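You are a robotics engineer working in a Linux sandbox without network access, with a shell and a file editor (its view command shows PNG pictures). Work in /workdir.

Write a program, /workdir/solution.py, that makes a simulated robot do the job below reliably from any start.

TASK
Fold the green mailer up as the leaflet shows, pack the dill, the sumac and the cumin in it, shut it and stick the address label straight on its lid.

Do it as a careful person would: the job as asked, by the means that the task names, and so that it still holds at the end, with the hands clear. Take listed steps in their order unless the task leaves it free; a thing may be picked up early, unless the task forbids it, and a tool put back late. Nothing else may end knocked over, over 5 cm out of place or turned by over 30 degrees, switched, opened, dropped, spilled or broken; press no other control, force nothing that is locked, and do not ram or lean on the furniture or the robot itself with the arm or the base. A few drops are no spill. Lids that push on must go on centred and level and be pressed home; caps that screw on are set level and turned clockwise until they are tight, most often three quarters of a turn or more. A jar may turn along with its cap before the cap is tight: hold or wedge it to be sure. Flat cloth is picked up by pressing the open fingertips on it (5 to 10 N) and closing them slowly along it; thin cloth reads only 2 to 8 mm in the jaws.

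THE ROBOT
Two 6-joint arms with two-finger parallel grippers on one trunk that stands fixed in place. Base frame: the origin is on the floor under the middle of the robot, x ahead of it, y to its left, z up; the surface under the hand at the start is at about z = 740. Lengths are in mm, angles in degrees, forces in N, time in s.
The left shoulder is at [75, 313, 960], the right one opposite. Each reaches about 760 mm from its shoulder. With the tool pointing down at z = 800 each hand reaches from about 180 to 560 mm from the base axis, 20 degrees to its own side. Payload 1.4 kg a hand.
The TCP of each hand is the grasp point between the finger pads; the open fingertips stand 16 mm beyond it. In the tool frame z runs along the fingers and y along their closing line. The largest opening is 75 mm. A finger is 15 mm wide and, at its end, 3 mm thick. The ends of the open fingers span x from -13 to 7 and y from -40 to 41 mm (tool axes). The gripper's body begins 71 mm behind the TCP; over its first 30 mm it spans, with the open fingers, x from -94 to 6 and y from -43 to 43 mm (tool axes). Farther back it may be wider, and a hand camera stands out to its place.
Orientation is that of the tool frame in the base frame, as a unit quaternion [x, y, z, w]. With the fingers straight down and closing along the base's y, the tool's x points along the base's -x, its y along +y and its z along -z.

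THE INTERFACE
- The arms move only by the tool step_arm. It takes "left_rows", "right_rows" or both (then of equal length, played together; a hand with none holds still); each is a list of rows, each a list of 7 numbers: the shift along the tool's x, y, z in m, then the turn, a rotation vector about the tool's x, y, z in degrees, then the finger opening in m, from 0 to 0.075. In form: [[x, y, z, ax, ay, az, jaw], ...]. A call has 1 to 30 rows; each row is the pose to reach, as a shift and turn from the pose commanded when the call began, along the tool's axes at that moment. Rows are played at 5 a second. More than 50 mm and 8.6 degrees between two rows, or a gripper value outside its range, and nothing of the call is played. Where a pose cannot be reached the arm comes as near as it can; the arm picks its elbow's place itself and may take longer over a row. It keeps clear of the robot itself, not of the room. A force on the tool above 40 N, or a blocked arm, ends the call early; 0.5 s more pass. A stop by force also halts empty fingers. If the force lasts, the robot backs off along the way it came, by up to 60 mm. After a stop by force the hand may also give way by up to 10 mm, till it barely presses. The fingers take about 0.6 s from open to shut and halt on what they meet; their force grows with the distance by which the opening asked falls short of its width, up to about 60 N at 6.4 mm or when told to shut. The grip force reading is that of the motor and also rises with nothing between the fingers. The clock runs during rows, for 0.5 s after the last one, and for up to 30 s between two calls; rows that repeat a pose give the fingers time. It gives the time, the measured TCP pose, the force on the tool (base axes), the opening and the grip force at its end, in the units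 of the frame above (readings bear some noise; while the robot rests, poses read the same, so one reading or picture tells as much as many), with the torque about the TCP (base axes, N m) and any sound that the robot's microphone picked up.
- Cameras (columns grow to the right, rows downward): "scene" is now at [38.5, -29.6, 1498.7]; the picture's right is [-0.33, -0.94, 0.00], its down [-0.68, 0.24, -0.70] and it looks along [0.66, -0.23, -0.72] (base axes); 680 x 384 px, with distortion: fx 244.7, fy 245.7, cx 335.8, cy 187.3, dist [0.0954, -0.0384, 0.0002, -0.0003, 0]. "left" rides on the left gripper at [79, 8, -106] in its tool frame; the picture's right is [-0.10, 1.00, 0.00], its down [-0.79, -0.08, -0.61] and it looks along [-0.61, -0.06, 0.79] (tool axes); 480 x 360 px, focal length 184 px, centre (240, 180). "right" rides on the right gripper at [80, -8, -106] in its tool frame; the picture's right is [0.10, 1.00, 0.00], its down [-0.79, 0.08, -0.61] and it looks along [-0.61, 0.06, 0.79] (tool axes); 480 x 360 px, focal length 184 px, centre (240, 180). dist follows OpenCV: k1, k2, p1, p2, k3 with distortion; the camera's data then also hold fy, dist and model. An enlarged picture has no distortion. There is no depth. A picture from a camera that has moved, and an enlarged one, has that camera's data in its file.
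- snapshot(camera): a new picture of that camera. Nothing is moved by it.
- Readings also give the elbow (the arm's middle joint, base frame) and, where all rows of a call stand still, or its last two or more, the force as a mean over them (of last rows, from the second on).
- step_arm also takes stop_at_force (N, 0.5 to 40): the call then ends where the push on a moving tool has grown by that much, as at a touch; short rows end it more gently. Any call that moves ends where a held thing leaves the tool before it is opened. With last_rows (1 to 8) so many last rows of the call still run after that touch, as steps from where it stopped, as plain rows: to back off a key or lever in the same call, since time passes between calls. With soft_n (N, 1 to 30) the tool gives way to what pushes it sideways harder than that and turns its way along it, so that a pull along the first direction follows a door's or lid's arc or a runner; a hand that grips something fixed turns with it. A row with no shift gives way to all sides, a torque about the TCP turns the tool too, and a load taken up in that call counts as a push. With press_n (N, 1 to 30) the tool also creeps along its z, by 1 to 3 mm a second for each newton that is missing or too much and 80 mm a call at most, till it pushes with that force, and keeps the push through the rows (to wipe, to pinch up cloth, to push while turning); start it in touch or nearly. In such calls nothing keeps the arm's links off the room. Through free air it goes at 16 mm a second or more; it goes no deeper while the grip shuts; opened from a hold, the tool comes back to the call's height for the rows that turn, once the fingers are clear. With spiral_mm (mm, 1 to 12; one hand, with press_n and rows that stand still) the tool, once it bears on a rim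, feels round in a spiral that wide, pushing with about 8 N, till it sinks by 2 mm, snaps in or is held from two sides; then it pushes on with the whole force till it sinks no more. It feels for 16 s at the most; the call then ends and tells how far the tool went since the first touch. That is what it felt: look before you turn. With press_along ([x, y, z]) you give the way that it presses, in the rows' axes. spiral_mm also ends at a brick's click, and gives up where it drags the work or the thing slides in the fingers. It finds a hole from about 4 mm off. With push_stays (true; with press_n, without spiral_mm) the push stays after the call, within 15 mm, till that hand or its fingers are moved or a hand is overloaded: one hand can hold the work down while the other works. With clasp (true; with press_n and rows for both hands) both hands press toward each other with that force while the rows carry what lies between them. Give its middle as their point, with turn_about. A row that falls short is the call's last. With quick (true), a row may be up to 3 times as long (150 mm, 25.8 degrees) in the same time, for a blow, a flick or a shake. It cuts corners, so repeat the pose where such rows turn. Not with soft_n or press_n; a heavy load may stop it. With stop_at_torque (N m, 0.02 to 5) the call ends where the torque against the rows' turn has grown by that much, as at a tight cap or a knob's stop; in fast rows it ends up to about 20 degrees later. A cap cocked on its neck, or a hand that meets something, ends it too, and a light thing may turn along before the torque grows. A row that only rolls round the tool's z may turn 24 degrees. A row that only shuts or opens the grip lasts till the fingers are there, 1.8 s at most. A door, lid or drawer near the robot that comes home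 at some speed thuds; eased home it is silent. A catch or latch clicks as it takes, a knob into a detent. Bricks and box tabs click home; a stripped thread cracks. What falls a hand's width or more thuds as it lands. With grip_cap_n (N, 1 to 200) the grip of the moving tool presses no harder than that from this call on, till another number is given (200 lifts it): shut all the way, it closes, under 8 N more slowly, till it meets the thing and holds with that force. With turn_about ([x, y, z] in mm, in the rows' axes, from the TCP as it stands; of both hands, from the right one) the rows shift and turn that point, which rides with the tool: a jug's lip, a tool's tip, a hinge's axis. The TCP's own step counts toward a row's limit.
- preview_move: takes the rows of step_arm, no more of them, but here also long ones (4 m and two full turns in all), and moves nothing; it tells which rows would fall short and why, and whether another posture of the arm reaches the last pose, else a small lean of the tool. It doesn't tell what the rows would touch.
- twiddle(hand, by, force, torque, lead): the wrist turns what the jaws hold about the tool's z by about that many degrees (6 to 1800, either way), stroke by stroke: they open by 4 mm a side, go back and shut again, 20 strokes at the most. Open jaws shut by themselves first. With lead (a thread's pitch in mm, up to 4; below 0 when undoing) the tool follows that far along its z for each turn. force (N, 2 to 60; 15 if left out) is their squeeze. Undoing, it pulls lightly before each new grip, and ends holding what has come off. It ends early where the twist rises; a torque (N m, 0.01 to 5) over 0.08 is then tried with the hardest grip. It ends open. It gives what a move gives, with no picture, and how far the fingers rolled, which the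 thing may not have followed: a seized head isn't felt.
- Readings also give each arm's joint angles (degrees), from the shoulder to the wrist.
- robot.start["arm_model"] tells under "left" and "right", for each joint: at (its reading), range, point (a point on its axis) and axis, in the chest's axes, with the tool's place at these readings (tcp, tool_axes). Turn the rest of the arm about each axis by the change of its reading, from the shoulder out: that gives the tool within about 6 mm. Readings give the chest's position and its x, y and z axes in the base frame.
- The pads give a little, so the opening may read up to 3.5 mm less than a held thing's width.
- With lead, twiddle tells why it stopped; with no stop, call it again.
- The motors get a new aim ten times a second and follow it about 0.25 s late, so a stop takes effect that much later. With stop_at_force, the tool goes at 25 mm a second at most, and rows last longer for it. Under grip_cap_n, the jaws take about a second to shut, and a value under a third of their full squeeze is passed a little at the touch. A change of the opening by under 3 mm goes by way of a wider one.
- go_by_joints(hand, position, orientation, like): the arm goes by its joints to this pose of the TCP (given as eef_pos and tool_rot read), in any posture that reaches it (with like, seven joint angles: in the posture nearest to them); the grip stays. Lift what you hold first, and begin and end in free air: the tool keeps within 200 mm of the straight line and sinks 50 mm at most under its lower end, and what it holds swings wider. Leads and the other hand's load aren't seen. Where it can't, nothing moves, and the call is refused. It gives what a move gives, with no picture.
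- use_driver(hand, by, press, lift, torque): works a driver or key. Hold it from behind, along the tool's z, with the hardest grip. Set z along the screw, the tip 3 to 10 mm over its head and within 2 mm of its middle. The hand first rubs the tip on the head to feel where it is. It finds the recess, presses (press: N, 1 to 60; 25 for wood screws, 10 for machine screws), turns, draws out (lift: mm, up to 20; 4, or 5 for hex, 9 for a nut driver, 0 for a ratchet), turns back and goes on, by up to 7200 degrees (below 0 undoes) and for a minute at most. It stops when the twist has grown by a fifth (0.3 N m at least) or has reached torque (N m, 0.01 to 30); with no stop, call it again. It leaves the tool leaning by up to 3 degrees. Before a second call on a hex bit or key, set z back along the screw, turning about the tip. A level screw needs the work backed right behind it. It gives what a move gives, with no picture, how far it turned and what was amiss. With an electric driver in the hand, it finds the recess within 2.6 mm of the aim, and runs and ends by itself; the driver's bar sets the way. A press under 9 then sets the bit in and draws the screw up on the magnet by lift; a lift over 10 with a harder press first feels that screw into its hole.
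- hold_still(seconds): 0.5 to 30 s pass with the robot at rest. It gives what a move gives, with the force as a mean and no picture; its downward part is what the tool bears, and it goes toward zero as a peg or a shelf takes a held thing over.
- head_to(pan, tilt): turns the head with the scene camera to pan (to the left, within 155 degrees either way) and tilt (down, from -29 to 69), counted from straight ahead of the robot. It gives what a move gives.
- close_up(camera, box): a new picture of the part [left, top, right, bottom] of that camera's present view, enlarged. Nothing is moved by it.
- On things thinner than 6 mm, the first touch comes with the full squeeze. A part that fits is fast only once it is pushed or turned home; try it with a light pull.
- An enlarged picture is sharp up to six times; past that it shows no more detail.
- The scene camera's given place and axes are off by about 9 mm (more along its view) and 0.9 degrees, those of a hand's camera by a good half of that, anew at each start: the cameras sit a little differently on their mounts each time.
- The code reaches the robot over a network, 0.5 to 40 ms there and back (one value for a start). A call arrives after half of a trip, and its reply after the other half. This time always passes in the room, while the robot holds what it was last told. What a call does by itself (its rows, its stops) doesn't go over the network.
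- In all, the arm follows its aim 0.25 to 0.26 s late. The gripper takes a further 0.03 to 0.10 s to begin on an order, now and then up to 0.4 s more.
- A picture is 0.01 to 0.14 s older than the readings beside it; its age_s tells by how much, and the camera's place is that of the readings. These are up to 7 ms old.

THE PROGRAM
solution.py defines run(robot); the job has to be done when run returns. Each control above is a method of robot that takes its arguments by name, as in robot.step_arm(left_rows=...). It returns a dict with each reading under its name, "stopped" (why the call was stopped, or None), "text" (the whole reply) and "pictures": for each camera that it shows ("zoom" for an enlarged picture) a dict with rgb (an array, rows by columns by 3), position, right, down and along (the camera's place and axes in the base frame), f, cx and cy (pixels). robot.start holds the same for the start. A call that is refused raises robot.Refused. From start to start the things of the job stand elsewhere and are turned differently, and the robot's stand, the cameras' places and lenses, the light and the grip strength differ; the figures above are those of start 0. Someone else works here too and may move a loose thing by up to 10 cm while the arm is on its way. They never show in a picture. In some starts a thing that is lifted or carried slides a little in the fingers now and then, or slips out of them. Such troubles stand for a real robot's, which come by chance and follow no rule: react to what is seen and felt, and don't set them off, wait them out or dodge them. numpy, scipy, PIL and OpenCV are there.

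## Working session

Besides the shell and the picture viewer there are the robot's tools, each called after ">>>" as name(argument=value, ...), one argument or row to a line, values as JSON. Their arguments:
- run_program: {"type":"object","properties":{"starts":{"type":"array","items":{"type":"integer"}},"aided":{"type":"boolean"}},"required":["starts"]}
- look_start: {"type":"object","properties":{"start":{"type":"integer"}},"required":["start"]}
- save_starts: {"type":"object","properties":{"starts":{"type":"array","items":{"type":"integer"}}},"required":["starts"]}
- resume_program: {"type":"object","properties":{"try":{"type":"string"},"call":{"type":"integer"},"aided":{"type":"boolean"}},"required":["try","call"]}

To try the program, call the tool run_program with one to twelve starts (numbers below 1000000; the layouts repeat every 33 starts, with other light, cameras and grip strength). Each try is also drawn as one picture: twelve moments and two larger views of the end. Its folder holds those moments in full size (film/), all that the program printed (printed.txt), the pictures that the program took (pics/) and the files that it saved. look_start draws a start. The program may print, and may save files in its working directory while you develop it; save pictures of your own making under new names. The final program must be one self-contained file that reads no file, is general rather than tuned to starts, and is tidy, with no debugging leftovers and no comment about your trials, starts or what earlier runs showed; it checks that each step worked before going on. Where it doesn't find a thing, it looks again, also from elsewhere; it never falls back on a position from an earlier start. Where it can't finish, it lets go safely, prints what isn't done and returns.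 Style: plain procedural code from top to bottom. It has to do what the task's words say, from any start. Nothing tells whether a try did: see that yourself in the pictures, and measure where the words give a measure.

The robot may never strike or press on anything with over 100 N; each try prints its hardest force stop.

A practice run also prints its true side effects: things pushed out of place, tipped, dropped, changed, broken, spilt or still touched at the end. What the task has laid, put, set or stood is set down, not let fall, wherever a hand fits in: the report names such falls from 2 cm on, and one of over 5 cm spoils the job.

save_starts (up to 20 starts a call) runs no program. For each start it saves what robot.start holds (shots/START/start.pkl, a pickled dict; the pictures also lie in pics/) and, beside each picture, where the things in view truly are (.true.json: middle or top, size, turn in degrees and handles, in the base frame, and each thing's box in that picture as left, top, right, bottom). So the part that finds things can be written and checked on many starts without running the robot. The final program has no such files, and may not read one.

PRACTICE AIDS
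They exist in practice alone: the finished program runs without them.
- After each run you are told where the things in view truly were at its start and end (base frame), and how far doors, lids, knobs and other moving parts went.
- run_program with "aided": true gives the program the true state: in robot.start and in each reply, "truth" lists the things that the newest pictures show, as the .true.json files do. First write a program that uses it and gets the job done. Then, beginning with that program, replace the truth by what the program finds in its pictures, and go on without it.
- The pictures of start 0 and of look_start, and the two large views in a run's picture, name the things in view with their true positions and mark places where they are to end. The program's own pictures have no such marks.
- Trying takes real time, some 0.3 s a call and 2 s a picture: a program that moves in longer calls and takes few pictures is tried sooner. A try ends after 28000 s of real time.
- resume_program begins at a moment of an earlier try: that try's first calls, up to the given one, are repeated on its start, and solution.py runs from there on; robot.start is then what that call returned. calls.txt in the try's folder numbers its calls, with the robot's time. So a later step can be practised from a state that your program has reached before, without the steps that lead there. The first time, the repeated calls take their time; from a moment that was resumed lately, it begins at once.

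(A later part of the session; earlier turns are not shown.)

```bash
cd /workdir; cat src/p5_fold.py
```

```text
# ---------------------------------------------------------------- folding

LID = 55.5  # the height of the shut mailer
STOP = 136  # the creases of the walls go no farther


def fingertip(P, Q, push=(0, 0, 0), place=None, jaw=0):
    """An aim that puts the lowest corner of the fingertips, were they shut, at the height of P."""
    corners = np.array([(x, y, 0) for x in (-7, 5) for y in (-3, 3)]) @ Q.T
    return pose(np.asarray(P, float) - corners[:, 2].min() * UP, Q, jaw, push, place)


def drag(goal):
    """Slides the mailer over the table with both hands' fingertips pressed on its side flaps."""
    held, none, down = S["box"], np.zeros(3), -10 * UP
    behind = np.clip(max(edge_at(held[1]) - held[0], edge_at(goal[1]) - goal[0]) + 38, 0, 30)

    def aim(hand, place, gap=0, push=none):
        P = to_world([SIDE[hand] * 122, behind, 0], place)
        Q = own_axes(hand, 0, 12, -np.clip((P[0] - 390) / 8, 0, 22))
        return fingertip([0, 0, CARD + gap], Q, SQUARE.T @ push, [P[0], P[1], -90])

    approach(**{hand: [aim(hand, held, gap) for gap in (107, 12)] for hand in HANDS})
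    move(step=6, **{hand: [aim(hand, held), aim(hand, held, 0, down)] for hand in HANDS})
    for _ in range(4):
        error, path = goal - S["box"], {}
        if (np.abs(error) < [3, 10, 2]).all():
            break
        for hand in HANDS:
            way = aim(hand, held + error)[0] - aim(hand, held)[0]
            pull = 2.5 * way / max(np.linalg.norm(way), 12)
            path[hand] = [aim(hand, held + error * t, 0, down + pull) for t in (0, 0.33, 0.67, 1, 1)]
        move(step=10, **path)
        held, S["box"] = held + error, goal
        locate()
        log("dragged", S["box"] - goal)
    feet = {hand: np.r_[where(hand)[0][:2], S["aim"][hand][0][2]] for hand in HANDS}
    move(step=25, **{hand: [(feet[hand] + z * UP, S["aim"][hand][1], 0, push) for z, push in ((0, down), (4, none), (60, none))]
                     for hand in HANDS})
    locate()
    rq("off", *HANDS)
    if (np.abs(goal - S["box"]) > [12, 25, 6]).any():
        raise Trouble("the mailer did not slide to its place")


def edge_at(y):
    return S["edge"][0] + S["edge"][1] * y


def lane(x, left, right):
    """The y for the mailer's middle at x that leaves it so much room to the board and, if it can, to the feeder."""
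    board = to_world(rectangle(260, 120, 30)[0], S["board"])
    feeder = to_world(rectangle(120, 122, 30)[0] + [0, 47, 0], S["feeder"])
    most = (board[:, 1] - np.interp(np.abs(board[:, 0] - x - 10), [60, 75, 230, 240], [left, 140, 140, 0])).min()
    widths = [right, np.clip(right - 55, 150, 240), 150, 140]
    least = (feeder[:, 1] + np.interp(np.abs(feeder[:, 0] - x - 15), [85, 170, 205, 260], widths)).max()
    return min(max(most, min(most + 30, least - 30)), max(least, 15), 145)


def berth(x, left, right):
    """A square place for the mailer, at x or as much farther as the table's edge asks."""
    x = max(x, edge_at(S["box"][1]) + 63)
    return np.array([x, lane(x, left, right), -90])


def square_blank():
    """Lays the blank square to the robot, with its front wall over the table's edge."""
    x = max(min(edge_at(0) + 68, 345), edge_at(0) + 30)
    y = lane(x, 215, 222)
    goal = np.array([x + edge_at(y) - edge_at(0), y, -90 - np.degrees(S["edge"][1])])
    log("edge", S["edge"], "goal", goal)
    drag(goal)


def lever_aim(angle, loaded, x=-52):
    """The left hand's slanted finger under the tuck flap, with the back wall at that angle."""
    fold = {"back": angle, "lid": loaded * np.interp(angle, [0, 25, 100], [0, 11, 6])}
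    P = on(fold, "tuck", [x, 200, -5 - 18 * max(0, cos(angle + 14))])
    for lean in range(0, 31, 3):
        aim = pose(P, grip_axes(-90, -55, -lean), 0, 1.5 * loaded * panel(fold, "tuck")[1][:, 2])
        q = reach(LEFT, aim)
        if q is not None and q[2] > 42 and q[3] < 83:
            break
    return aim


def lever_lid(start, peak, seconds=4):
    """Bends the back wall to peak by the tuck flap, lets it spring back and draws the finger out."""
    move(step=18, left=[lever_aim(angle, 1) for angle in np.linspace(start, peak, 9)])
    wait(seconds)
    rq("peak", *HANDS); peek()
    low = 0.66 * (peak - 18) - 10
    move(step=25, left=[lever_aim(angle, 0) for angle in np.linspace(peak, low, 6)] + [lever_aim(low, 0, -150)])


def flap_pin(z, push=0):
    """Both right fingertips over the right side flap, well behind the table's edge."""
    y = np.clip(edge_at(S["box"][1]) - S["box"][0] + 52, -5, 28)
    return pose([176, y, CARD + z], grip_axes(-90, 0, np.interp(S["box"][0], [270, 290], [3, 0])), 20, -push * UP)


def pin_base(hand, spot, Q, push):
    """Comes down on a spot of the base, lays the mailer flat if it is tipped back, and holds it so."""
    tilt = S["fold"]["base"]
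    path = [fingertip(on({"base": angle}, "base", spot) + gap * UP, Q) for angle, gap in ((tilt, 55), (tilt, 18), (tilt / 2, 0), (0, 0))]
    move(**{hand: path[:2]})
    move(step=5, **{hand: path[2:] + [fingertip(spot, Q, -push * UP)]})
    S["fold"]["base"] = 0


def tip_up():
    """Lays the blank at the table's edge, tips it over that edge and gets a finger under the tuck flap."""
    square_blank()
    edge = edge_at(S["box"][1]) - S["box"][0]
    spot, press = np.array([25, max(edge - 22, -91), CARD]), grip_axes(0, 5, 18 if S["box"][0] < 330 else 0)
    beside = lever_aim(16, 0, -150)
    approach(right=[fingertip(spot + z * UP, press) for z in (60, 10)], left=[raised(beside, 70), beside])
    trim(RIGHT)
    move(step=2.5, right=[fingertip(spot, press), fingertip(spot + [0, 1, -0.38 * (edge - spot[1])], press)])
    rq("tipped", RIGHT)
    move(step=25, left=[lever_aim(16, 0)])
    move(step=5, right=[fingertip(spot + 14 * UP, press)])


def raise_lid():
    """Lifts the back wall by the tuck flap, while the right hand holds the base down."""
    back, flat = S["fold"]["back"], S["fold"]["back"] < 24
    if flat:
        tip_up()
    spot = np.array([80, max(edge_at(S["box"][1]) - S["box"][0] + 40, -22), CARD])
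    pin = grip_axes(0, np.interp(spot[1], [-22, 15], [41, 34]), -np.interp(S["box"][0], [275, 340], [3, 12]) - 0.35 * (spot[1] + 22))
    if not flat:
        travel(right=[fingertip(spot + 110 * UP, pin)])
    pin_base(RIGHT, spot, pin, 21)
    locate({"back": 10} if flat else {})
    if not flat:
        beside = lever_aim(back - 10, 0, -150)
        travel(left=[raised(beside, 60), beside])
        move(step=25, left=[lever_aim(back - 10, 0)])
    rq("pinned", *HANDS)
    lever_lid(max(20, back - 5), 96 if back < 35 else 104)
    move(step=20, right=[fingertip(spot + d, pin) for d in ([0, 0, 0], [20, -10, 60], [110, -20, 110])])
    locate({"back": 51, "base": 0})
    rq("raised", *HANDS)
    need("back", 44)


def move_back():
    drag(berth(min(372, edge_at(0) + 140), 215, 222))


def set_straight():
    """Slides the mailer back to its place if it has been pushed far off it."""
    place = berth(372, 215, 222)
    if (np.abs(place - S["box"]) > [35, 35, 12]).any():
        drag(place)


def need_card(hand):
    if not 1.2 < opening(hand) < 11:
        raise Trouble(f"the {hand} hand missed the card")


def wall_grip(x, tilt, angle, jaw, lean, push=(0, 0, 0), out=0):
    """A hand on the front wall, which stands at angle to the table while the base is tipped back by tilt."""
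    crease = np.array([x, 46.5 - 93 * cos(tilt), CARD / 2 + 93 * sin(tilt)])
    Q = turn(90 - angle, 0, 0) @ grip_axes(0 if lean > 0 else 180, lean)
    return pose(crease + 24 * np.array([0, -cos(angle), sin(angle)]) - out * Q[:, 2], Q, jaw, push)


def raise_front():
    """Presses the lid down, which lifts the front wall off the table, takes that wall and folds it up."""
    if S["fold"]["front"] > 35:
        return
    tilt, press = S["fold"]["back"], own_axes(LEFT, -20, 20, -15)
    lid = [fingertip(on({"back": angle}, "lid", [-25, 128, CARD + gap]), press)
           for angle, gap in ((tilt, 60), (tilt, 14), *((a, 1) for a in np.linspace(tilt, 0, 5)))]
    approach(left=lid[:2], right=[pose([120, -70, 190], grip_axes(0, 10, -20), 70)])
    move(step=10, left=lid[2:] + [fingertip([-25, 128, CARD], press, -5 * UP)])
    rq("pressed", LEFT); peek()
    start = max(tilt, 56)
    grip = wall_grip(40, tilt, tilt, 70, 5)[0], wall_grip(40, tilt, start, 70, 5)[1], 70, np.zeros(3)
    travel(right=[(grip[0] - 55 * grip[1][:, 2], *grip[1:])])
    move(step=15, right=[grip])
    move(right=[changed(RIGHT, jaw=jaw) for jaw in (50, 30, 15, 0, 0)])
    rq("gripped", *HANDS); peek()
    need_card(RIGHT)
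    move(step=25, left=[fingertip([-25, 128, CARD], press), fingertip([-60, 120, 60], press), fingertip([-190, 60, 110], press)])
    move(step=10, right=[wall_grip(40, tilt * (1 - t), start + (80 - start) * t, 0, 5, -5 * t * UP) for t in np.linspace(0.1, 1, 6)])
    rq("down", RIGHT)
    S["fold"].update(base=0, front=80)
    slide(RIGHT, berth(372, 215, 222), 5)
    move(right=[wall_grip(40, 0, angle, 0, 5, -9 * UP) for angle in (85, 95, 105, 110)])
    wait(3)
    rq("over", RIGHT); peek()
    move(right=[wall_grip(40, 0, angle, 0, 5, -4 * UP) for angle in (100, 85, 75)])
    move(right=[wall_grip(40, 0, 75, jaw, 5) for jaw in (30, 60)] + [wall_grip(40, 0, 75, 60, 5, out=45)])
    locate({"front": 60, "base": 0})
    rq("let", RIGHT)
    need("front", 35)


def touching(P, normal, Q, push=0):
    """An aim that brings the shut fingertips against a panel at its point P and pushes along the normal."""
    corners = np.array([(x, y, 0) for x in (-7, 5) for y in (-3, 3)]) @ Q.T
    return pose(P - (corners @ normal).max() * normal, Q, 0, push * normal)


def crease_front():
    """The left hand pins the base while the right lays the front wall far over it."""
    set_straight()
    spot, pin, Q = np.array([-35, 16, CARD]), own_axes(LEFT, -90, 30, -8), own_axes(RIGHT, 0, 30, -8)

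    def aim(angle, push, gap=0):
        fold = {"front": angle}
        return touching(on(fold, "front", [30, -87, -gap]), panel(fold, "front")[1][:, 2], Q, push)

    travel(left=[fingertip(spot + 100 * UP, pin)], right=[raised(aim(70, 0, 22), 90)])
    pin_base(LEFT, spot, pin, 19)
    locate()
    start, peak = min(S["fold"]["front"] - 3, 57), STOP + 6
    travel(right=[raised(aim(start, 0, 22), 60), aim(start, 0, 22)])
    rq("pinned", *HANDS)
    move(step=10, right=[aim(a, np.interp(a, [start, 110], [0, 5.5])) for a in np.linspace(start, peak, 10)])
    wait(4)
    rq("creased", *HANDS); peek()
    move(step=15, right=[aim(a, 0) for a in np.linspace(peak, 80, 5)] + [aim(80, 0, 10)])
    move(step=25, left=[fingertip(spot + d, pin) for d in ([0, 0, 0], [0, 0, 65], [-150, -20, 110])],
         right=[changed(RIGHT, d) for d in ([0, 0, 0], [20, 0, 70], [120, 20, 90])])
    locate({"front": 78, "base": 0})
    rq("let", *HANDS)
    need("front", 70)


def crease_back():
    """The right hand holds the right flap down while the left lays the lid far over the base."""
    set_straight()
    start = S["fold"]["back"] - 10
    beside = lever_aim(start, 0, -150)
    approach(right=[flap_pin(107), flap_pin(14)], left=[raised(beside, 30), beside])
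    move(step=6, right=[flap_pin(0), flap_pin(0, 21)])
    move(step=25, left=[lever_aim(start, 0)])
    rq("held", *HANDS)
    lever_lid(start + 5, STOP + 5, 8)
    move(step=35, right=[flap_pin(0), flap_pin(60), pose([185, -50, 110], grip_axes(-90), 20)],
         left=[pose([-190, y, z], own_axes(LEFT, camera, lean, -12), 0) for y, z, camera, lean in ((95, 145, -90, 42), (35, 135, -80, 35), (-50, 110, -60, 20))])
    locate({"back": 79})
    rq("let", *HANDS)
    need("back", 71)


def front_grip(hand, angle, jaw, x=60, z=26, push=0):
    """A hand astride the front wall, which stands at angle."""
    return pose([SIDE[hand] * x, -46.5 - z * cos(angle), z], own_axes(hand, 0, 28, angle - 90), jaw, -push * UP)


def hold_front(hand, angle, x=60, z=26):
    """Takes the front wall and presses the mailer on the table with it."""
    approach(**{hand: [front_grip(hand, angle, 45, x + 25, 100), front_grip(hand, angle, 45, x + 12, 62)]})
    move(step=15, **{hand: [front_grip(hand, angle, 45, x, z)]})
    trim(hand)
    move(**{hand: [front_grip(hand, angle, jaw, x, z) for jaw in (25, 10, 0, 0)] + [front_grip(hand, angle, 0, x, z, 10)]})
    need_card(hand)
    locate()
    rq("hold", hand)


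def let_go(hand):
    move(**{hand: [changed(hand, push=(0, 0, 0))] + [changed(hand, jaw=jaw, push=(0, 0, 0)) for jaw in (20, 40, 40)]})
    move(step=25, **{hand: [changed(hand, [SIDE[hand] * x, 0, z]) for x, z in ((15, 50), (80, 80))]})


# How the pushing hand is held (camera, lean outward, lean to the lid) as an ear turns from -10 to 150 degrees.
EAR_TOOL = {"back": [(-90, 42, -1), (-92, 41, -24), (-95, 41, -31), (-92, 45, -37), (-35, 26, -36), (25, 30, -23)],
            "front": [(10, 22, -12), (10, 28, -14), (0, 32, -14), (0, 36, -8), (0, 35, 0), (0, 33, 0)]}


def ear_aim(hand, wall, angle, push=0, gap=0):
    name = f"{hand} {wall} ear"
    fold = {wall: S["fold"][wall], name: angle}
    tool = [np.interp(angle, np.linspace(-10, 150, 6), column) for column in np.transpose(EAR_TOOL[wall])]
    out, y = (118, 62) if wall == "back" else (np.interp(angle, [10, 50, 100, 140], [118, 126, 126, 120]), -60)
    P = on(fold, name, [SIDE[hand] * out, y, -gap])
    return touching(P, panel(fold, name)[1][:, 2], own_axes(hand, *tool), push)


def fold_ear(hand, wall):
    name = f"{hand} {wall} ear"
    start, peak = S["fold"][name], 158 if wall == "back" else 150
    if start > 75:
        return
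    ways = (55, 22, 95), (7, 30, 40), (0, 20, 0)
    travel(**{hand: [shifted_aim(ear_aim(hand, wall, start, gap=gap), [SIDE[hand] * x, 0, z]) for x, gap, z in ways]})
    trim(hand)
    rq("behind", hand)
    move(step=10, **{hand: [ear_aim(hand, wall, a, 1.5 if wall == "back" else 2.3) for a in np.linspace(start, 86, 6)]})
    rq("half", hand); peek()
    move(step=10, **{hand: [ear_aim(hand, wall, a, 1.5) for a in np.linspace(86, peak, 6)[1:]]})
    wait(3)
    rq("peak", *HANDS); peek()
    move(step=20, **{hand: [ear_aim(hand, wall, a) for a in np.linspace(peak, 70, 4)]})
    move(step=30, **{hand: [changed(hand, [SIDE[hand] * x, 0, z]) for x, z in ((30, 10), (70, 80))]})
    locate({name: 87})
    rq("let", hand)
    need(name, 75)


def carried(hand, place, lift=0, push=0):
    """The aim of the hand that holds the mailer, with the mailer at another place."""
    tip, R = S["aim"][hand][:2]
    return pose(to_box(tip) + lift * UP, frame(S["box"])[1].T @ R, 0, -push * UP, place)


def slide(hand, place, push, lift=0):
    """Takes the mailer to a place with the hand that holds it, if it isn't near it yet."""
    if (np.abs(place - S["box"]) > [20, 10, 4]).any():
        ways = (S["box"], 0, 0), (S["box"], lift, 0), (place, lift, 0), (place, 0, 0), (place, 0, push)
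        move(step=12, **{hand: [carried(hand, *way) for way in ways]})
        S["box"] = place
        locate()


def left_ears():
    hold_front(RIGHT, 80)
    slide(RIGHT, berth(375, 215, 222), 10)
    for wall in ("back", "front"):
        fold_ear(LEFT, wall)
    let_go(RIGHT)
    locate()


def right_ears():
    """Folds the right ears in. The left hand goes on holding the front wall."""
    hold_front(LEFT, 80)
    slide(LEFT, berth(380, 212, 295), 10, 25)
    for wall in ("back", "front"):
        fold_ear(RIGHT, wall)


def end_grip(hand, jaw, y, z, lean=33, push=0):
    """A hand astride the mailer's end."""
    return pose([SIDE[hand] * 89.5, y, z], own_axes(hand, -90, 0, -lean), jaw, -push * UP)


def hold_ears():
    """Takes both ears of the right end in one pinch and draws them down, which stands both walls upright."""
    hand = RIGHT
    move(left=[front_grip(LEFT, 89, 0, push=10)])
    travel(right=[end_grip(hand, 40, -25, 100), end_grip(hand, 40, 8, 55)])
    locate({"front": 88})
    move(step=15, right=[end_grip(hand, 40, 23, 28)])
    trim(hand)
    move(right=[end_grip(hand, jaw, 23, 28) for jaw in (20, 8, 0, 0, 0)], grip_cap_n=5)
    rq("one", hand)
    move(step=4, right=[end_grip(hand, 0, 19, 16)])
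    wait(2)
    rq("drawn", hand)
    for _ in range(3):
        move(step=6, right=[changed(hand, jaw=34, push=(0, 0, 0)), end_grip(hand, 34, 10, 18, 30), end_grip(hand, 34, 5, 13, 30)])
        trim(hand)
        rq("astride", hand)
        move(right=[end_grip(hand, jaw, 5, 13, 30) for jaw in (15, 5, 0, 0, 0)])
        rq("both", hand)
        push = np.clip(S["reply"]["right_grip_force"] - 3, 0, 16)
        with suppress(Trouble):
            move(step=3, stop_at_force=27, right=[end_grip(hand, 0, 3, 6, push=push / 2), end_grip(hand, 0, 3, 5, push=push)])
        rq("drawn", hand); see("back")
        locate({"back": 87})
        if S["fold"]["back"] > 83.5:
            break
    move(right=[end_grip(hand, jaw, 3, 6, push=4) for jaw in (0, 0)], grip_cap_n=200)
    need_card(hand)
    let_go(LEFT)
    locate({"back": 89})
    rq("held", hand); see("back", "front")
    need("back", 76)


def side_aim(hand, P, lean, jaw, push=(0, 0)):
    """The hand at a side wall with the tip of its upper finger at P, which is given as (outward, up)."""
    Q = own_axes(hand, -90, lean, -np.interp(lean, [25, 37, 50], [32, 26, 11]))
    across = Q[:, 1] * np.sign(Q[0, 1]) * SIDE[hand]
    y = np.interp(lean, [25, 45], [-5, -12])
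    return pose([SIDE[hand] * P[0], y, P[1]] + across * jaw / 2, Q, jaw, [SIDE[hand] * push[0], 0, push[1]])


def flap_aim(hand, angle, load):
    """The upper finger under the straight side flap, which stands at angle."""
    radius = np.interp(angle, [12, 40], [96, 76])
    P = np.array([93, 1.4]) + radius * np.array([cos(angle), sin(angle)]) + 4 * np.array([sin(angle), -cos(angle)])
    P[1] = max(P[1], 6)
    return side_aim(hand, P, 50, np.interp(angle, [20, 75], [0, 56]), load * np.array([-sin(angle), cos(angle)]))


def roll_aim(hand, roll, load):
    """The upper finger on the inner wall, rolled over by that angle, and the lower one beside the outer wall."""
    knots = [0, 30, 60, 90, 120, 150]
    out, lean, jaw = (np.interp(roll, knots, v) for v in ([189, 189, 189, 190, 195, 202], [50, 50, 46, 37, 21, 6], [56, 62, 67, 61, 52, 37]))
    fold = {"right outer": 90, "right top": min(roll, 90), "right inner": max(roll - 90, 0)}
    P = on(fold, "right inner", [out, 0, -np.interp(roll, [0, 40], [2, 0])])[::2]
    return side_aim(hand, P, lean, jaw, load * np.array([-max(cos(roll), 0), -sin(roll)]))


def side_angles(hand, outer, top, inner):
    return {f"{hand} outer": outer, f"{hand} top": top, f"{hand} inner": inner}


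def raise_side(hand, place):
    """The other hand lifts the mailer and takes it to place, while this one gets under the side flap and raises it."""
    holder, height = other(hand), 70
    tip, R = carried(holder, place)[:2]
    move(step=20, **{holder: [carried(holder, S["box"]), carried(holder, S["box"], 20), carried(holder, place, height + 3)]})
    S["box"] = place
    tilt = turn(*to_world([0, -3 * SIDE[holder], 0]) - to_world([0, 0, 0]))
    travel(**{hand: [raised(side_aim(hand, P, lean, 0), height) for P, lean in (((215, 60), 40), ((228, 15), 50), ((228, -14), 50))]})
    rq("lifted", *HANDS)
    move(step=15, **{hand: [raised(flap_aim(hand, 0, 0), height - 20)]})
    move(step=10, **{holder: [(tip + height * UP, tilt @ R, 0, np.zeros(3))], hand: [raised(flap_aim(hand, 12, 1.5), height)]})
    rq("under", *HANDS); peek((SIDE[hand] * 100, 0, 60), 130)
    steps = list(zip(np.linspace(20, 90, 8), height * np.array([1, 1, 0.8, 0.6, 0.4, 0.2, 0.05, 0])))
    move(step=12, **{hand: [raised(flap_aim(hand, a, 1.5), z) for a, z in steps],
                     holder: [(tip + z * UP, tilt @ R, 0, -4 * UP * (z == 0)) for a, z in steps]})
    need_card(holder)
    locate(side_angles(hand, 88, 5, 5))
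    rq("up", *HANDS); see("back", "front")
    need(f"{hand} outer", 65)


def pinch_side(hand, jaw, clicks):
    """Pinches the side's walls together at their foot, where the tab can't wedge, and draws the tab down into its slot."""
    move(step=4, **{hand: [side_aim(hand, (62, 11), 5, 36)]})
    trim(hand, 2)
    rq("low", hand); peek((SIDE[hand] * 80, 0, 40), 90)
    move(step=1.5, **{hand: [side_aim(hand, (84.5, 10), 0, jaw)] * 3})
    rq("pinched", hand); peek((SIDE[hand] * 80, 0, 40), 90)
    if opening(hand) < 14:
        felt = to_box(where(hand)[0])[0] - SIDE[hand] * 89.3
        S["box"] = np.r_[to_world([np.clip(felt, -6, 6), 0, 0])[:2], S["box"][2]]
    for z, push in ((6, 4), (5, 12)):
        if S["clicks"] == clicks and opening(hand) < 14:
            move(step=2, **{hand: [side_aim(hand, (84.5, z), 0, jaw, (0, -push))]})
            rq("press", hand); peek((SIDE[hand] * 80, 0, 40), 90)
    move(**{hand: [changed(hand, jaw=jaw, push=(0, 0, 0)) for jaw in (14, 20, 30)]})
    rq("open", hand); peek((SIDE[hand] * 80, 0, 40), 90)


def press_side(hand):
    """Presses on the side's top, which drives the tab home."""
    move(step=12, **{hand: [side_aim(hand, (74, z), 0, 30) for z in (14, 72)]})
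    move(**{hand: [side_aim(hand, (88.5, 70), 0, 0)] * 3})
    trim(hand)
    move(step=3, **{hand: [side_aim(hand, (88.5, 59), 0, 0), side_aim(hand, (88.5, 58), 0, 0, (0, -15))]})
    wait(1)
    rq("top", hand); peek((SIDE[hand] * 80, 0, 40), 90)
    move(step=10, **{hand: [side_aim(hand, (88.5, 59), 0, 0), side_aim(hand, (88.5, 72), 0, 0)]})


def roll_side(hand, place):
    """Raises a side flap, rolls it in over the ears and locks it."""
    holder, clicks, start = other(hand), S["clicks"], 60 if hand in S["rolled"] else 0
    level = carried(holder, place, 0, 4)
    if start:
        slide(holder, place, 4)
        level = S["aim"][holder]
    else:
        raise_side(hand, place)
    S["rolled"].add(hand)
    for jaw in (9.3, 8.6, 10):
        if start:
            travel(**{hand: [side_aim(hand, P, lean, 67) for P, lean in (((110, 125), 25), ((135, 100), 46))]})
        move(step=6, **{hand: [roll_aim(hand, start, 1.5)] + [roll_aim(hand, r, np.interp(r, [100, 150], [3.2, 0])) for r in range(start, 151, 10)]})
        move(**{holder: [level]})
        S["fold"].update(side_angles(hand, 89.5, 81, 98))
        rq("rolled", *HANDS); peek((SIDE[hand] * 80, 0, 40), 90)
        pinch_side(hand, jaw, clicks)
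        if S["clicks"] == clicks:
            press_side(hand)
        if S["clicks"] > clicks:
            break
        start = 60
    leave_end(hand)
    if S["clicks"] == clicks:
        S["fold"].update(side_angles(hand, 52, 56, 58))
        locate(side_angles(hand, 89.5, 81, 98))
        need(f"{hand} inner", 80)
        print(f"The {hand} side stays rolled in, but no click was heard.")
    S["fold"].update(side_angles(hand, 89.5, 81, 98), **{f"{hand} {wall} ear": 89.4 for wall in ("front", "back")})
    S["locked"].add(hand)


def left_side():
    if LEFT in S["locked"]:
        return
    if is_parked(LEFT):
        right_ears()
    hold_ears()
    roll_side(LEFT, S["box"])


def leave_end(hand):
    """Opens the fingers and lifts them off the mailer's end."""
    move(**{hand: [changed(hand, jaw=max(jaw, opening(hand)), push=(0, 0, 0)) for jaw in (10, 20, 30, 30)]})
    move(step=25, **{hand: [end_grip(hand, 30, -25, 70), pose([SIDE[hand] * 130, -25, 100], own_axes(hand, -90, 0, -33), 30)]})


def right_side():
    """The left hand takes over the mailer by its finished end, and the right hand rolls the other side in."""
    if RIGHT in S["locked"]:
        return
    locate()
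    travel(left=[end_grip(LEFT, 30, -28, 85), end_grip(LEFT, 30, -26, 68)])
    trim(LEFT)
    move(step=8, left=[end_grip(LEFT, 30, -4, 14)])
    trim(LEFT)
    move(left=[end_grip(LEFT, jaw, -4, 14) for jaw in (20, 10, 0, 0)])
    if not is_parked(RIGHT):
        leave_end(RIGHT)
    locate()
    rq("changed", *HANDS); see("back", "front")
    roll_side(RIGHT, berth(395, 140, 318))
    travel(right=[parked(RIGHT)])
    slide(LEFT, berth(400, 140, 150), 0)
    leave_end(LEFT)
    travel(left=[parked(LEFT)])
    locate()
    see("back", "front", "left inner", "right inner"); log(true_angles())
```

```bash
cd /workdir; sed -n '/^def locate/,$p' src/p3_box.py; sed -n '/^def see_tin/,/^def find_tin/p' src/p3_things.py; sed -n '/^def find_tin/,/^def /p' src/p3_things.py
```

```text
def locate(expected=None):
    """Finds the mailer from the head, with the angles of its three long creases.

    For creases that have just been bent, it tries both the expected angles and those they had before.
    """
    expected, last = expected or {}, S["box"]
    free = ["front", "back", "lid", *expected]
    S["play"] = {name: 6 if name in free else 0.3 if name == "base" else 1.2 for name in NAMES}
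    for _ in range(4):
        guess = {**S["fold"], **expected}
        zoom = zoom_on_mailer(guess)
        fit = see_mailer(zoom, S["box"], guess)
        if guess != S["fold"]:
            unbent = see_mailer(zoom, S["box"], S["fold"])
            fit = unbent if unbent[0] > fit[0] + 5 else fit
        score, against, place, fold = fit
        note_look(score, against, place, fold, free)
        if score > max(35, 2 * against):
            moved, S["box"] = np.linalg.norm(place[:2] - S["box"][:2]), place
            if moved < 35:
                S["fold"].update({name: fold[name] for name in free})
                return
        else:
            cam = scene_view()
            S["box"] = match_mailer(cam, card_look(cam), S["box"], guess)
    S["box"] = last
    raise Trouble("the mailer was not found")


def need(name, angle):
    if S["fold"][name] < angle:
        raise Trouble(f"the {name} crease stands at only {S['fold'][name]:.0f} degrees")


def approach(**paths):
    """Travels toward the mailer, and makes sure that it still lies where it was seen."""
    travel(**paths)
    place, fold = S["box"], dict(S["fold"])
    locate()
    if (np.abs(S["box"] - place) > [9, 9, 5]).any():
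        raise Trouble("the mailer has moved")
    S["box"], S["fold"] = place, fold
def see_tin(cam, name, P, span):
    """The tin's foot within span of the point P and at its height, and how well the tin's paint fits there."""
    x, y = np.meshgrid(*[np.arange(-span - 55, span + 56.0)] * 2, indexing="ij")
    points = P + np.stack([x, y, np.full_like(x, TIN)], -1)
    top = paint(name, sample(cam["rgb"].astype(np.float32), project(cam, points)))
    ray, grid = cam["position"] - P, np.moveaxis(np.mgrid[-55:56, -55:56], 0, 2)
    radius = np.array([np.linalg.norm(grid - ray[:2] * depth / ray[2], axis=2) for depth in np.linspace(0, TIN, 9)])
    label = radius[0] < 14
    painted, around = (radius.min(0) < 20.5) & (radius[0] > 15.5), (radius.min(0) > 22) & (radius.min(0) < 28)
    weights = painted / painted.sum() - 0.5 * label / label.sum() - 0.6 * around / around.sum()
    _, share, _, (column, row) = cv2.minMaxLoc(cv2.matchTemplate(top, weights.astype(np.float32), cv2.TM_CCORR))
    return points[row + 55, column + 55] - TIN * UP, share


def in_mailer(P):
    return (np.abs(to_box(P)[:2]) < [85, 45]).all()


def floor_at(P):
    """The height of what a tin at P stands on."""
    on_board = "board" not in S or (np.abs(to_box(P, S["board"])[:2]) < [135, 65]).all()
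    return TABLE + (CARD if in_mailer(P) else BOARD * on_board)


def find_tin(name, near=None):
def find_tin(name, near=None):
    """The tin's foot, seen from the head: near a point, or else anywhere on the table, with the left hand moved aside."""
    for look in range(near is None, 4):
        if look > 1:
            travel(left=[raised(S["aim"][LEFT], 40), (parked if look == 2 else aside)(LEFT)])
        if look:
            near = see_tin(scene_view(), name, np.array([540, 330 if look == 1 else 100, TABLE + BOARD]), 330 if look == 1 else 520)[0]
        zoom = scene_zoom(near, 70)
        P = see_tin(zoom, name, near, 50)[0]
        P, share = see_tin(zoom, name, np.r_[P[:2], floor_at(P)], 12)
        note_tin(name, P, share)
        if share > 0.3:
            return P
    raise Trouble(f"the {name} was not found")


def find_board():
```

```bash
cd /workdir; ls runs 2>/dev/null | tail -15; ls -d */ ; cat dev/st.py; W=220 python3 dev/st.py 067 left_wing..shut 159
```

```text
066_start82
066_start85
067_start134
067_start135
067_start136
067_start141
067_start144
067_start150
067_start152
067_start154
067_start156
067_start159
067_start162
067_start164
068_start159
__pycache__/
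backup/
dev/
pics/
runs/
shots/
src/
start0/
"""st.py run stage[..stage] [starts] : log of those stages"""
import re,sys,glob
run=sys.argv[1]; a,_,b=sys.argv[2].partition('..'); b=b or a; W=int(__import__('os').environ.get('W',200))
for d in sorted(glob.glob('/workdir/runs/%s_*'%run)):
    if len(sys.argv)>3 and d.split('start')[1] not in sys.argv[3:]: continue
    s=open(d+'/log.txt').read()
    parts=re.split(r'=== MARK (\w+) (\d+) t\d+\n',s); names=parts[1::3]; bodies=parts[0::3]; calls=['0']+parts[2::3]
    src=open(d+'/solution.py').read(); order=re.findall(r'\w+',src[src.rindex('dev_run(robot, [')+15:].split(']')[0])
    if a=='last': i=j=len(bodies)-1
    elif a not in order or order.index(a)>=len(bodies): continue
    else: i,j=order.index(a),order.index(b) if b in order else 99
    t=''.join(bodies[i:j+1]); t=re.sub(r'\n {4,}',' | ',t); t=re.sub(r' +',' ',t).replace('[ ','[').replace(' ]',']'); t=re.sub(r'(\d)\.(?=[ \]])',r'\1',t)
    t=re.sub(r'op2\.\d g5\d|\| off\[[-0-9 ]*\]| t\d+(?= )','',t).replace('  ',' ')
    print('##',d.split('_')[-1],order[i] if i<len(order) else 'end','from',calls[i]); print('\n'.join(l[:W] for l in t.strip().split('\n')))
## start159 left_wing from 400
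look#407 100/4 box[396 49 -91]
#407 hold R[24 -48 32] e[0 0 -1] F[-2 1 5] r[2 0 -1] | look#409 151/5 box[400 16 -90]
#413 behind L[-114 90 99] e[0 1 1] F[0 0 -2] op40.6 g0 R[26 -48 32] e[0 0 -1] F[-3 2 4] r[2 0 -1] 
#414 bend 20 3.0 [0 0 0] L[-114 51 101] e[-2 -6 -2] F[-2 6 0] op40.5 g0 R[26 -50 32] e[1 -1 -1] F[-2 2 5] 
#416 bend 30 2.1 [0 0 0] L[-113 44 101] e[-3 0 -1] F[-1 6 -1] op40.5 g0 R[26 -50 32] e[1 -2 -1] F[-1 1 5] 
#418 bend 40 2.2 [0 0 0] L[-106 32 103] e[1 -5 0] F[-2 5 -2] op40.5 g0 R[34 -57 29] e[8 -9 -4] F[1 -1 2] 
#420 bend 58 2.5 [0 0 0] L[-97 26 94] e[0 -3 1] F[-3 6 -1] op40.5 g0 R[34 -58 29] e[8 -9 -4] F[1 -2 5] 
#422 bend 76 2.2 [0 0 0] L[-87 25 92] e[-1 -4 0] F[-3 0 2] op40.8 g0 R[34 -58 29] e[8 -9 -4] F[1 -1 5] 
#424 wing L[-86 39 97] e[-1 1 1] F[-3 0 1] op40.8 g0 R[34 -58 29] e[8 -9 -4] F[1 0 5] 
#426 wing L[-73 43 93] e[-3 7 0] F[-4 1 2] r[3 1 0] op30.1 g0 R[34 -58 29] e[8 -9 -4] F[2 0 5] 
#428 wing L[-62 46 92] e[-6 6 0] F[-10 1 5] op19.3 g0 R[37 -58 29] e[12 -10 -4] F[4 -1 8] r[0 -2 -2] | look#436 149/6 back=93 lid=13 left wing=84 box[389 1 -91]
#436 let L[-195 -11 116] e[0 1 1] F[0 4 -1] op40.1 g0 R[93 -43 112] e[2 -7 -1] F[-1 3 -1] op39.5 g0
#444 ready R[-13 15 139] e[2 -4 -6] F[-1 -1 7]
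#447 lid R[-16 -45 74] e[-1 -1 -3] F[0 -3 6] | look#451 177/15 back=104 box[422 5 -87]
#451 let R[102 -81 152] e[-1 4 1] F[0 3 -2] r[1 -1 -2]
TROUBLE #452 lower_lid the lid crease stands at only 12 degrees
UNREACH right [284.3 -143.2 253.8] [-21.4 3.6 101.5 86 52.2 -44.6] 2.1
#464 ready R[-11 7 124] e[4 4 -14] F[0 0 1] r[1 -3 -1]
#467 lid R[-14 -37 73] e[1 7 -4] F[2 2 3] | look#471 164/20 back=94 lid=42 box[416 4 -88]
#471 let R[106 -33 151] e[-1 2 -1] F[0 5 -1]
#479 ready L[1 55 30] e[1 0 0] F[2 5 -2] op60.3 g0 R[5 -32 126] e[0 0 0] F[-1 3 -2] op43.9 g0
#481 steer [0 0 0] L[0 53 30] e[0 0 0] F[3 6 -2] op60.3 g0 R[6 -30 102] e[1 -2 -1] F[0 -1 3] op43.9 g0
#483 steer [0.3 0.2 0.2] L[1 55 32] e[1 2 2] F[-2 -2 -1] op60.3 g0 R[4 -26 100] e[-1 0 1] F[2 -5 2] op44.2 g0
#485 steer [0.3 0.1 0] L[1 55 32] e[1 2 2] F[2 3 0] op60.3 g0 R[4 -23 96] e[-1 -1 1] F[2 -5 4] op44.2 g1
#487 steer [0.5 0 -0.1] L[1 53 31] e[1 0 1] F[0 0 1] op60.3 g0 R[4 -18 93] e[-1 0 1] F[2 -5 4] op44.3 g1
#489 steer [0.6 -0.1 -0.2] L[1 53 31] e[1 0 1] F[3 8 2] op60.3 g1 R[4 -12 92] e[-1 1 3] F[2 -6 2] op44.3 g2
#491 steer [0.4 -0.2 -0.7] L[0 53 31] e[0 0 1] F[-3 -1 0] op60.3 g0 R[4 -12 90] e[-1 0 2] F[-1 -6 4] op44.3 g2
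#493 steer [0.3 -0.4 -1] L[-1 53 31] e[-1 0 1] F[-2 -2 0] op60.3 g0 R[5 -15 80] e[0 -2 -1] F[-1 -1 4] op44.3 g1
#495 steer [0.6 -0.5 -0.8] L[-1 54 31] e[-1 1 1] F[1 6 1] op60.3 g1 R[6 -16 72] e[1 -2 -2] F[2 -4 4] op44.3 g1
#497 steer [0.9 -0.4 -0.4] L[-1 54 31] e[-1 1 1] F[0 2 1] op60.3 g0 R[6 -15 67] e[1 2 1] F[2 -3 5] op44.4 g2
#499 open L[-1 57 31] e[-1 3 1] F[-2 -3 1] op60.3 g0 R[10 -27 62] e[5 2 -4] F[1 -1 7] op60.0 g1
#501 down L[-2 58 30] e[-2 2 0] F[-3 -5 2] op60.3 g0 R[10 -31 55] e[5 0 -4] F[-1 -1 9] op59.8 g1
#505 home R[5 -26 54] e[0 5 0] F[0 -1 14] r[3 0 1] op59.8 g0 | look#509 152/26 back=90 lid=91
#509 free R[184 -32 114] e[3 -6 -1] F[0 2 -3] op39.9 g0
{}
rim 19 0 20
```

View /tmp/a.png

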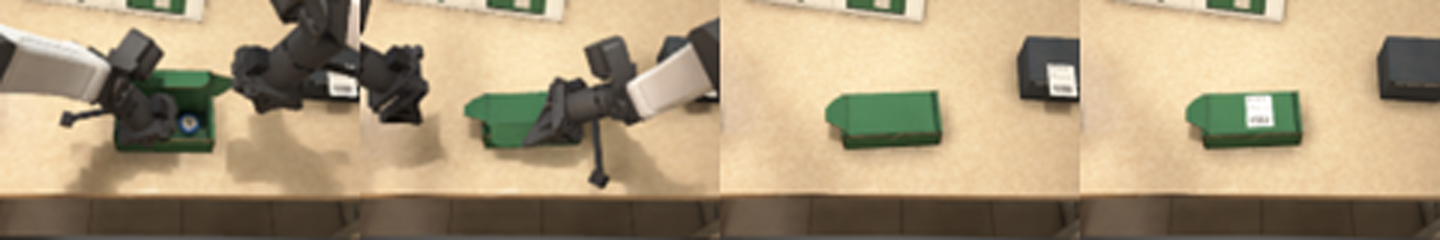

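```bash
cd /workdir; cat dev/lk.py; ls runs/067_start159 | tr '\n' ' ' | cut -c1-1500; echo; sed -n '/^def see_mailer/,/^def locate/p' src/p3_box.py; grep -h -o "left wing=[0-9-]*\|right wing=[0-9-]*" runs/067_*/log.txt runs/065_*/log.txt | sort | uniq -c | awk '{print $1"x"$2,$3}' | tr '\n' ';'
```

```text
"""lk.py RUN START cols call... : overlay of the logged looks (first at or after each call)"""
exec(open('/workdir/dev/vis.py').read())
import os
def draw(cam,place,fold):
    look=card_look(cam); o,P,uv,n,col=visible_edges(cam,place,fold); off,v=find_edges(look,uv,n,col,2)
    im=cv2.resize(cam['rgb'][...,::-1],None,fx=1.5,fy=1.5,interpolation=cv2.INTER_CUBIC)
    for p,k,cc in zip(uv*1.5,v,col): cv2.circle(im,(int(p[0]),int(p[1])),2,{1:(0,255,0) if cc else (255,255,0),0:(255,0,255),-1:(0,0,255)}[k],-1)
    return im
def zooms(run):
    d='/workdir/runs/%s/'%run
    calls=[int(l.split()[0]) for l in open(d+'calls.txt') if 'close_up' in l]
    return dict(zip(calls,sorted(glob.glob(d+'pics/*_zoom.png'),key=lambda f:int(os.path.basename(f).split('_')[0]))))
def look(run,call):
    state(run,'survey'); d='/workdir/runs/%s/'%run
    f=next(f for f in sorted(glob.glob(d+'l_*.pkl')) if int(f[-8:-4])>=call); L=pickle.load(open(f,'rb'))
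    S['play']={n:6 if n in L['free'] else .3 if n=='base' else 1.2 for n in NAMES}
    return shifted(load(zooms(run)[L['call']]),S['head']),L
if __name__=='__main__':
    run='%s_start%s'%(sys.argv[1],sys.argv[2]); cols=int(sys.argv[3]); ims=[]
    for c in sys.argv[4:]:
        cam,L=look(run,int(c)); ims.append(cv2.resize(draw(cam,L['place'],L['seen']),(1400//cols,790//cols),interpolation=cv2.INTER_AREA))
        print(L['call'],fmt(L['place']),{k:round(v) for k,v in L['seen'].items() if abs(v)>3})
    ims+=[ims[0]*0]*(-len(ims)%cols); cv2.imwrite('/tmp/a.png',np.vstack([np.hstack(ims[i:i+cols]) for i in range(0,len(ims),cols)]))
calls.txt film.png l_0040.pkl l_0066.pkl l_0068.pkl l_0071.pkl l_0073.pkl l_0075.pkl l_0077.pkl l_0085.pkl l_0091.pkl l_0093.pkl l_0096.pkl l_0098.pkl l_0100.pkl l_0102.pkl l_0104.pkl l_0106.pkl l_0120.pkl l_0124.pkl l_0131.pkl l_0133.pkl l_0141.pkl l_0143.pkl l_0146.pkl l_0158.pkl l_0169.pkl l_0172.pkl l_0174.pkl l_0177.pkl l_0179.pkl l_0190.pkl l_0201.pkl l_0204.pkl l_0213.pkl l_0217.pkl l_0224.pkl l_0240.pkl l_0252.pkl l_0259.pkl l_0276.pkl l_0280.pkl l_0299.pkl l_0314.pkl l_0331.pkl l_0334.pkl l_0340.pkl l_0364.pkl l_0367.pkl l_0370.pkl l_0372.pkl l_0399.pkl l_0402.pkl l_0407.pkl l_0409.pkl l_0436.pkl l_0439.pkl l_0451.pkl l_0460.pkl l_0462.pkl l_0471.pkl l_0474.pkl l_0509.pkl l_0531.pkl l_0546.pkl l_0559.pkl log.txt mark_calibrate_arms.pkl mark_crease_back.pkl mark_crease_front.pkl mark_fold_tuck.pkl mark_left_ears.pkl mark_left_side.pkl mark_left_wing.pkl mark_lower_lid.pkl mark_move_back.pkl mark_pack.pkl mark_press_label.pkl mark_put_label_on.pkl mark_raise_front.pkl mark_raise_lid.pkl mark_right_ears.pkl mark_right_side.pkl mark_right_wing.pkl mark_shut.pkl mark_survey.pkl printed.txt solution.py 

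def see_mailer(cam, place, fold):
    """The mailer's place and fold in a picture, near those guesses or wherever else it fits better."""
    look = card_look(cam)
    best = track_mailer(cam, look, place, fold)
    elsewhere = match_mailer(cam, look, best[2], best[3])
    if (np.abs(elsewhere - best[2]) > [7, 7, 5]).any() or best[1] > 0.15 * best[0]:
        best = max(best, track_mailer(cam, look, match_mailer(cam, look, place, fold), fold), key=lambda fit: fit[0])
    return best


def zoom_on_mailer(fold):
    corners = np.vstack([p + part["corners"] @ R.T for part, p, R in zip(PANELS.values(), *panel_poses(S["box"], fold))])
    middle, cam = (corners.min(0) + corners.max(0)) / 2, shifted(S["wide"], S["head"])
    extent = np.abs(project(cam, corners) - project(cam, middle)).max(0) * [0.6, 1]
    return scene_zoom(middle, max(115, 1.1 * extent.max() * np.linalg.norm(middle - cam["position"]) / cam["f"] + 20))


def locate(expected=None):
3xleft wing=83;1xleft wing=84;1xleft wing=85;3xleft wing=86;3xleft wing=88;1xright wing=79;1xright wing=81;1xright wing=83;1xright wing=85;3xright wing=86;2xright wing=87;1xright wing=95;1xright wing=99;
```

```bash
cd /workdir; sed -n '/^PANELS/,/^def panel_poses/p' src/p3_box.py | head -50; sed -n '/^def visible_edges/,/^def see_mailer/p' src/p3_box.py
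```

```text
PANELS = all_panels()
NAMES = list(PANELS)


def panel(fold, name):
    """Shift and turn that take a panel from the flat blank to where these crease angles put it.

    The base's angle is by how much the whole mailer is tipped back.
    """
    p, R = np.zeros(3), np.eye(3)
    for part in PANELS[name]["line"][::-1]:
        if fold.get(part, 0):
            Q, o = turn(*PANELS[part]["axis"] * fold[part]), PANELS[part]["hinge"]
            p, R = p + R @ (o - Q @ o), R @ Q
    return p, R


def on(fold, name, P):
    p, R = panel(fold, name)
    return p + np.asarray(P, float) @ R.T


def panel_map():
    """The flat blank at 4 pixels a mm from (-210, -110) on, with each panel's number plus one."""
    image = np.zeros((1400, 1680), np.uint8)
    for k, name in enumerate(NAMES):
        cv2.fillPoly(image, [np.round((PANELS[name]["corners"][:, :2] + [210, 110]) * 4).astype(np.int32)], k + 1)
    return image


PANEL_MAP = panel_map()


def panel_at(P):
    """The number of the panel at these points of the flat blank, or -1."""
    index = np.clip((P[..., :2] + [210, 110]) * 4 + 0.5, 0, [1679, 1399]).astype(int)
    return PANEL_MAP[index[..., 1], index[..., 0]].astype(int) - 1


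def panel_edges():
    """Points along all panels' edges in the flat blank, their outward normals and their panels' numbers."""
    rows = []
    for k, name in enumerate(NAMES):
        corners = PANELS[name]["corners"]
        for a, b in zip(corners, np.roll(corners, -1, 0)):
            count = round(np.linalg.norm(b - a) / 7)
            rows += [(a + (b - a) * (i + 0.5) / count, cross(unit(b - a), UP), k) for i in range(count)]
    return [np.array(column) for column in zip(*rows)]


def visible_edges(cam, place, fold):
    """The edge points that should show in a picture.

    Gives their panels, their places and pixels, the edge's normals in the picture, and whether the edge should
    show by its colour (against the table, or as a cut) or only by the shade behind it.
    """
    shifts, turns = panel_poses(place, fold)
    eye = np.einsum("kji,kj->ki", turns, cam["position"] - shifts)
    flat = EDGE + OUTWARD * 0.8 * ~IS_CUT[:, None] + UP * CARD * (eye[OWNER, 2:] > CARD / 2)
    P = shifts[OWNER] + np.einsum("nij,nj->ni", turns[OWNER], flat)
    out, along = (np.einsum("nij,nj->ni", turns[OWNER], v) for v in (OUTWARD, np.cross(UP, OUTWARD)))
    ray = P - cam["position"]
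    view = ray / np.linalg.norm(ray, axis=1)[:, None]
    side = np.cross(view, along)
    across = np.linalg.norm(side, axis=1)
    side *= (np.sign((side * out).sum(1)) / (across + 1e-9))[:, None]
    rays = np.einsum("kji,snj->ksni", turns, ray + np.array([-0.4, -2.5, 3.0])[:, None, None] * side, optimize=True)
    far = (CARD / 2 - eye[:, 2, None, None]) / (rays[..., 2] + 1e-9)
    hit = panel_at(eye[:, None, None] + far[..., None] * rays) == np.arange(len(NAMES))[:, None, None]
    hidden = (hit[:, 0] & (far[:, 0] < 0.998) & (np.arange(len(NAMES))[:, None] != OWNER)).any(0)
    coloured = ~hit[:, 2].any(0) | IS_CUT & ((out * view).sum(1) < -0.55)
    shaded = IS_CUT & ((out * view).sum(1) > -0.1) & ~(hit[:, 2] & (far[:, 2] < 1.02)).any(0)
    uv = project(cam, P)
    normal = project(cam, P + side) - uv
    keep = ~hidden & hit[:, 1].any(0) & (coloured | shaded) & (across > 0.35)
    keep &= (uv > 5).all(1) & (uv < np.array(cam["rgb"].shape[1::-1]) - 5).all(1)
    return OWNER[keep], P[keep], uv[keep], (normal / np.linalg.norm(normal, axis=1)[:, None])[keep], coloured[keep]


def find_edges(look, uv, normal, coloured, reach):
    """How far outward of each pixel the card's edge lies, within reach, and a vote for each point.

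    The vote is 1 where an edge was found, -1 where there plainly is none, and 0 where something hides it.
    """
    s = np.arange(-reach - 3, reach + 3.1, 0.5)
    green, brown, tint, light = np.moveaxis(sample(look, uv[:, None] + s[None, :, None] * normal[:, None]), 2, 0)
    by_colour = (tint[:, 4:-8] - tint[:, 8:-4]) * (green[:, 1:-11] > 0.5) * (brown[:, 11:-1] > 0.5)
    by_shade = 30 * (light[:, 4:-8] - light[:, 8:-4]) * (green[:, 1:-11] > 0.5) * (green[:, 11:-1] > 0.5)
    step = np.where(coloured[:, None], by_colour, by_shade)
    peak = (step > 6) & (step >= cv2.dilate(step, np.ones((1, 7))))
    offset = s[6:-6][np.where(peak, np.abs(s[6:-6]), 99).argmin(1)]
    near = np.abs(s) <= 5
    plain = coloured & ((green[:, near].mean(1) > 0.9) | (brown[:, near].mean(1) > 0.9))
    return offset, np.where(peak.any(1), 1, -1 * plain)


def votes_for(cam, look, place, fold, reach=2):
    owner, _, uv, normal, coloured = visible_edges(cam, place, fold)
    return owner, find_edges(look, uv, normal, coloured, reach)[1] if len(owner) else owner


def fit_mailer(cam, look, place, fold, reaches):
    """Moves the mailer's place and crease angles a little, so that its edges lie on those in the picture."""
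    spread = np.array([30, 30, 15] + [S["play"][name] for name in NAMES], float)
    spread[3] = spread[3] if fold["base"] > 7 else 0.01
    x = guess = np.r_[place, [fold.get(name, 0) for name in NAMES]]
    for reach in reaches:
        place, fold = x[:3], dict(zip(NAMES, x[3:]))
        owner, P, uv, normal, coloured = visible_edges(cam, place, fold)
        if len(owner) < 10:
            break
        offset, vote = find_edges(look, uv, normal, coloured, reach)
        shifts, turns = panel_poses(place, fold)
        ways = [np.tile(e, (len(P), 1)) for e in np.eye(3)[:2]] + [np.cross(UP, P - frame(place)[0]) / 57.3]
        ways += [np.cross(R @ part["axis"], P - p - R @ part["hinge"]) / 57.3 * HANGS_ON[k, owner, None]
                 for k, (part, p, R) in enumerate(zip(PANELS.values(), shifts, turns))]
        J = ((project(cam, P + np.array(ways)) - uv) * normal).sum(2).T
        change = np.zeros(len(x))
        for scale in max(0.8, reach / 4) * np.array([3, 2, 1, 1]):
            weight = (vote > 0) / (scale ** 2 + (offset - J @ change) ** 2) ** 2 * scale ** 2 / 4
            change = np.linalg.solve(J.T * weight @ J + np.diag(spread ** -2.0), J.T @ (weight * offset) + (guess - x) / spread ** 2)
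        x = x + change
        x[3:5] = np.clip(x[3:5], [0, -10], [60, 96])
    return x[:3], dict(zip(NAMES, x[3:]))


def match_mailer(cam, look, place, fold):
    """The place at which the mailer's shadow shape covers the most green and the least table in the picture."""
    scale = 5 * cam["f"] / np.linalg.norm(to_world([0, 0, 0], place) - cam["position"])
    evidence = cv2.resize(look[..., 0] - look[..., 1], None, fx=1 / scale, fy=1 / scale, interpolation=cv2.INTER_AREA)
    evidence, best = cv2.copyMakeBorder(evidence, *[60] * 4, cv2.BORDER_CONSTANT), (-np.inf,)
    for yaw in place[2] + np.arange(-30, 31, 5):
        middle, shape = project(cam, to_world([0, 0, 0], place)), np.zeros((121, 121), np.float32)
        for part, p, R in zip(PANELS.values(), *panel_poses([*place[:2], yaw], fold)):
            corners = (project(cam, p + part["corners"] @ R.T) - middle) / scale + 60
            cv2.fillPoly(shape, [np.round(corners * 16).astype(np.int32)], 1, shift=4)
        shape = cv2.erode(shape, np.ones((2, 2)))
        _, score, _, pixel = cv2.minMaxLoc(cv2.matchTemplate(evidence, shape, cv2.TM_CCORR))
        best = max(best, (score, yaw, pixel))
    goal = np.array(best[2]) * scale
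    return np.r_[least_squares(lambda x: project(cam, [*x, TABLE]) - goal, place[:2], x_scale=100).x, best[1]]


def bent(fold, name, angle):
    """The fold with one crease at another angle. Tipping the base leaves the back wall as it stands."""
    more = {"back": fold["back"] + angle - fold["base"]} if name == "base" else {}
    return {**fold, **more, name: angle}


def track_mailer(cam, look, place, fold):
    """Fits the mailer, and tries other angles for each crease whose panels the picture contradicts."""
    place, fold = fit_mailer(cam, look, place, fold, (16, 8, 4, 3))
    for k, name in 2 * list(enumerate(NAMES)):
        owner, vote = votes_for(cam, look, place, fold)
        own = vote[~HANGS_ON[NAMES.index("back"), owner] if name == "base" else HANGS_ON[k, owner]]
        if S["play"][name] < 2 or (own < 0).sum() < max(3, 0.2 * (own != 0).sum()):
            continue
        angles = np.arange(*PANELS[name]["span"], 2 if name in ("base", "back", "lid") else 4)
        scores = [votes_for(cam, look, place, bent(fold, name, a), 4)[1].sum() - abs(a - fold[name]) / 50 for a in angles]
        rough = place, bent(fold, name, angles[np.argmax(scores)])
        fits = [(place, fold), fit_mailer(cam, look, *rough, (10, 5, 3)), rough]
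        place, fold = fits[np.argmax([votes_for(cam, look, *fit)[1].sum() - odds for fit, odds in zip(fits, (0, 2, 8))])]
    vote = votes_for(cam, look, place, fold)[1]
    return vote.sum(), (vote < 0).sum(), place, fold


def see_mailer(cam, place, fold):
```

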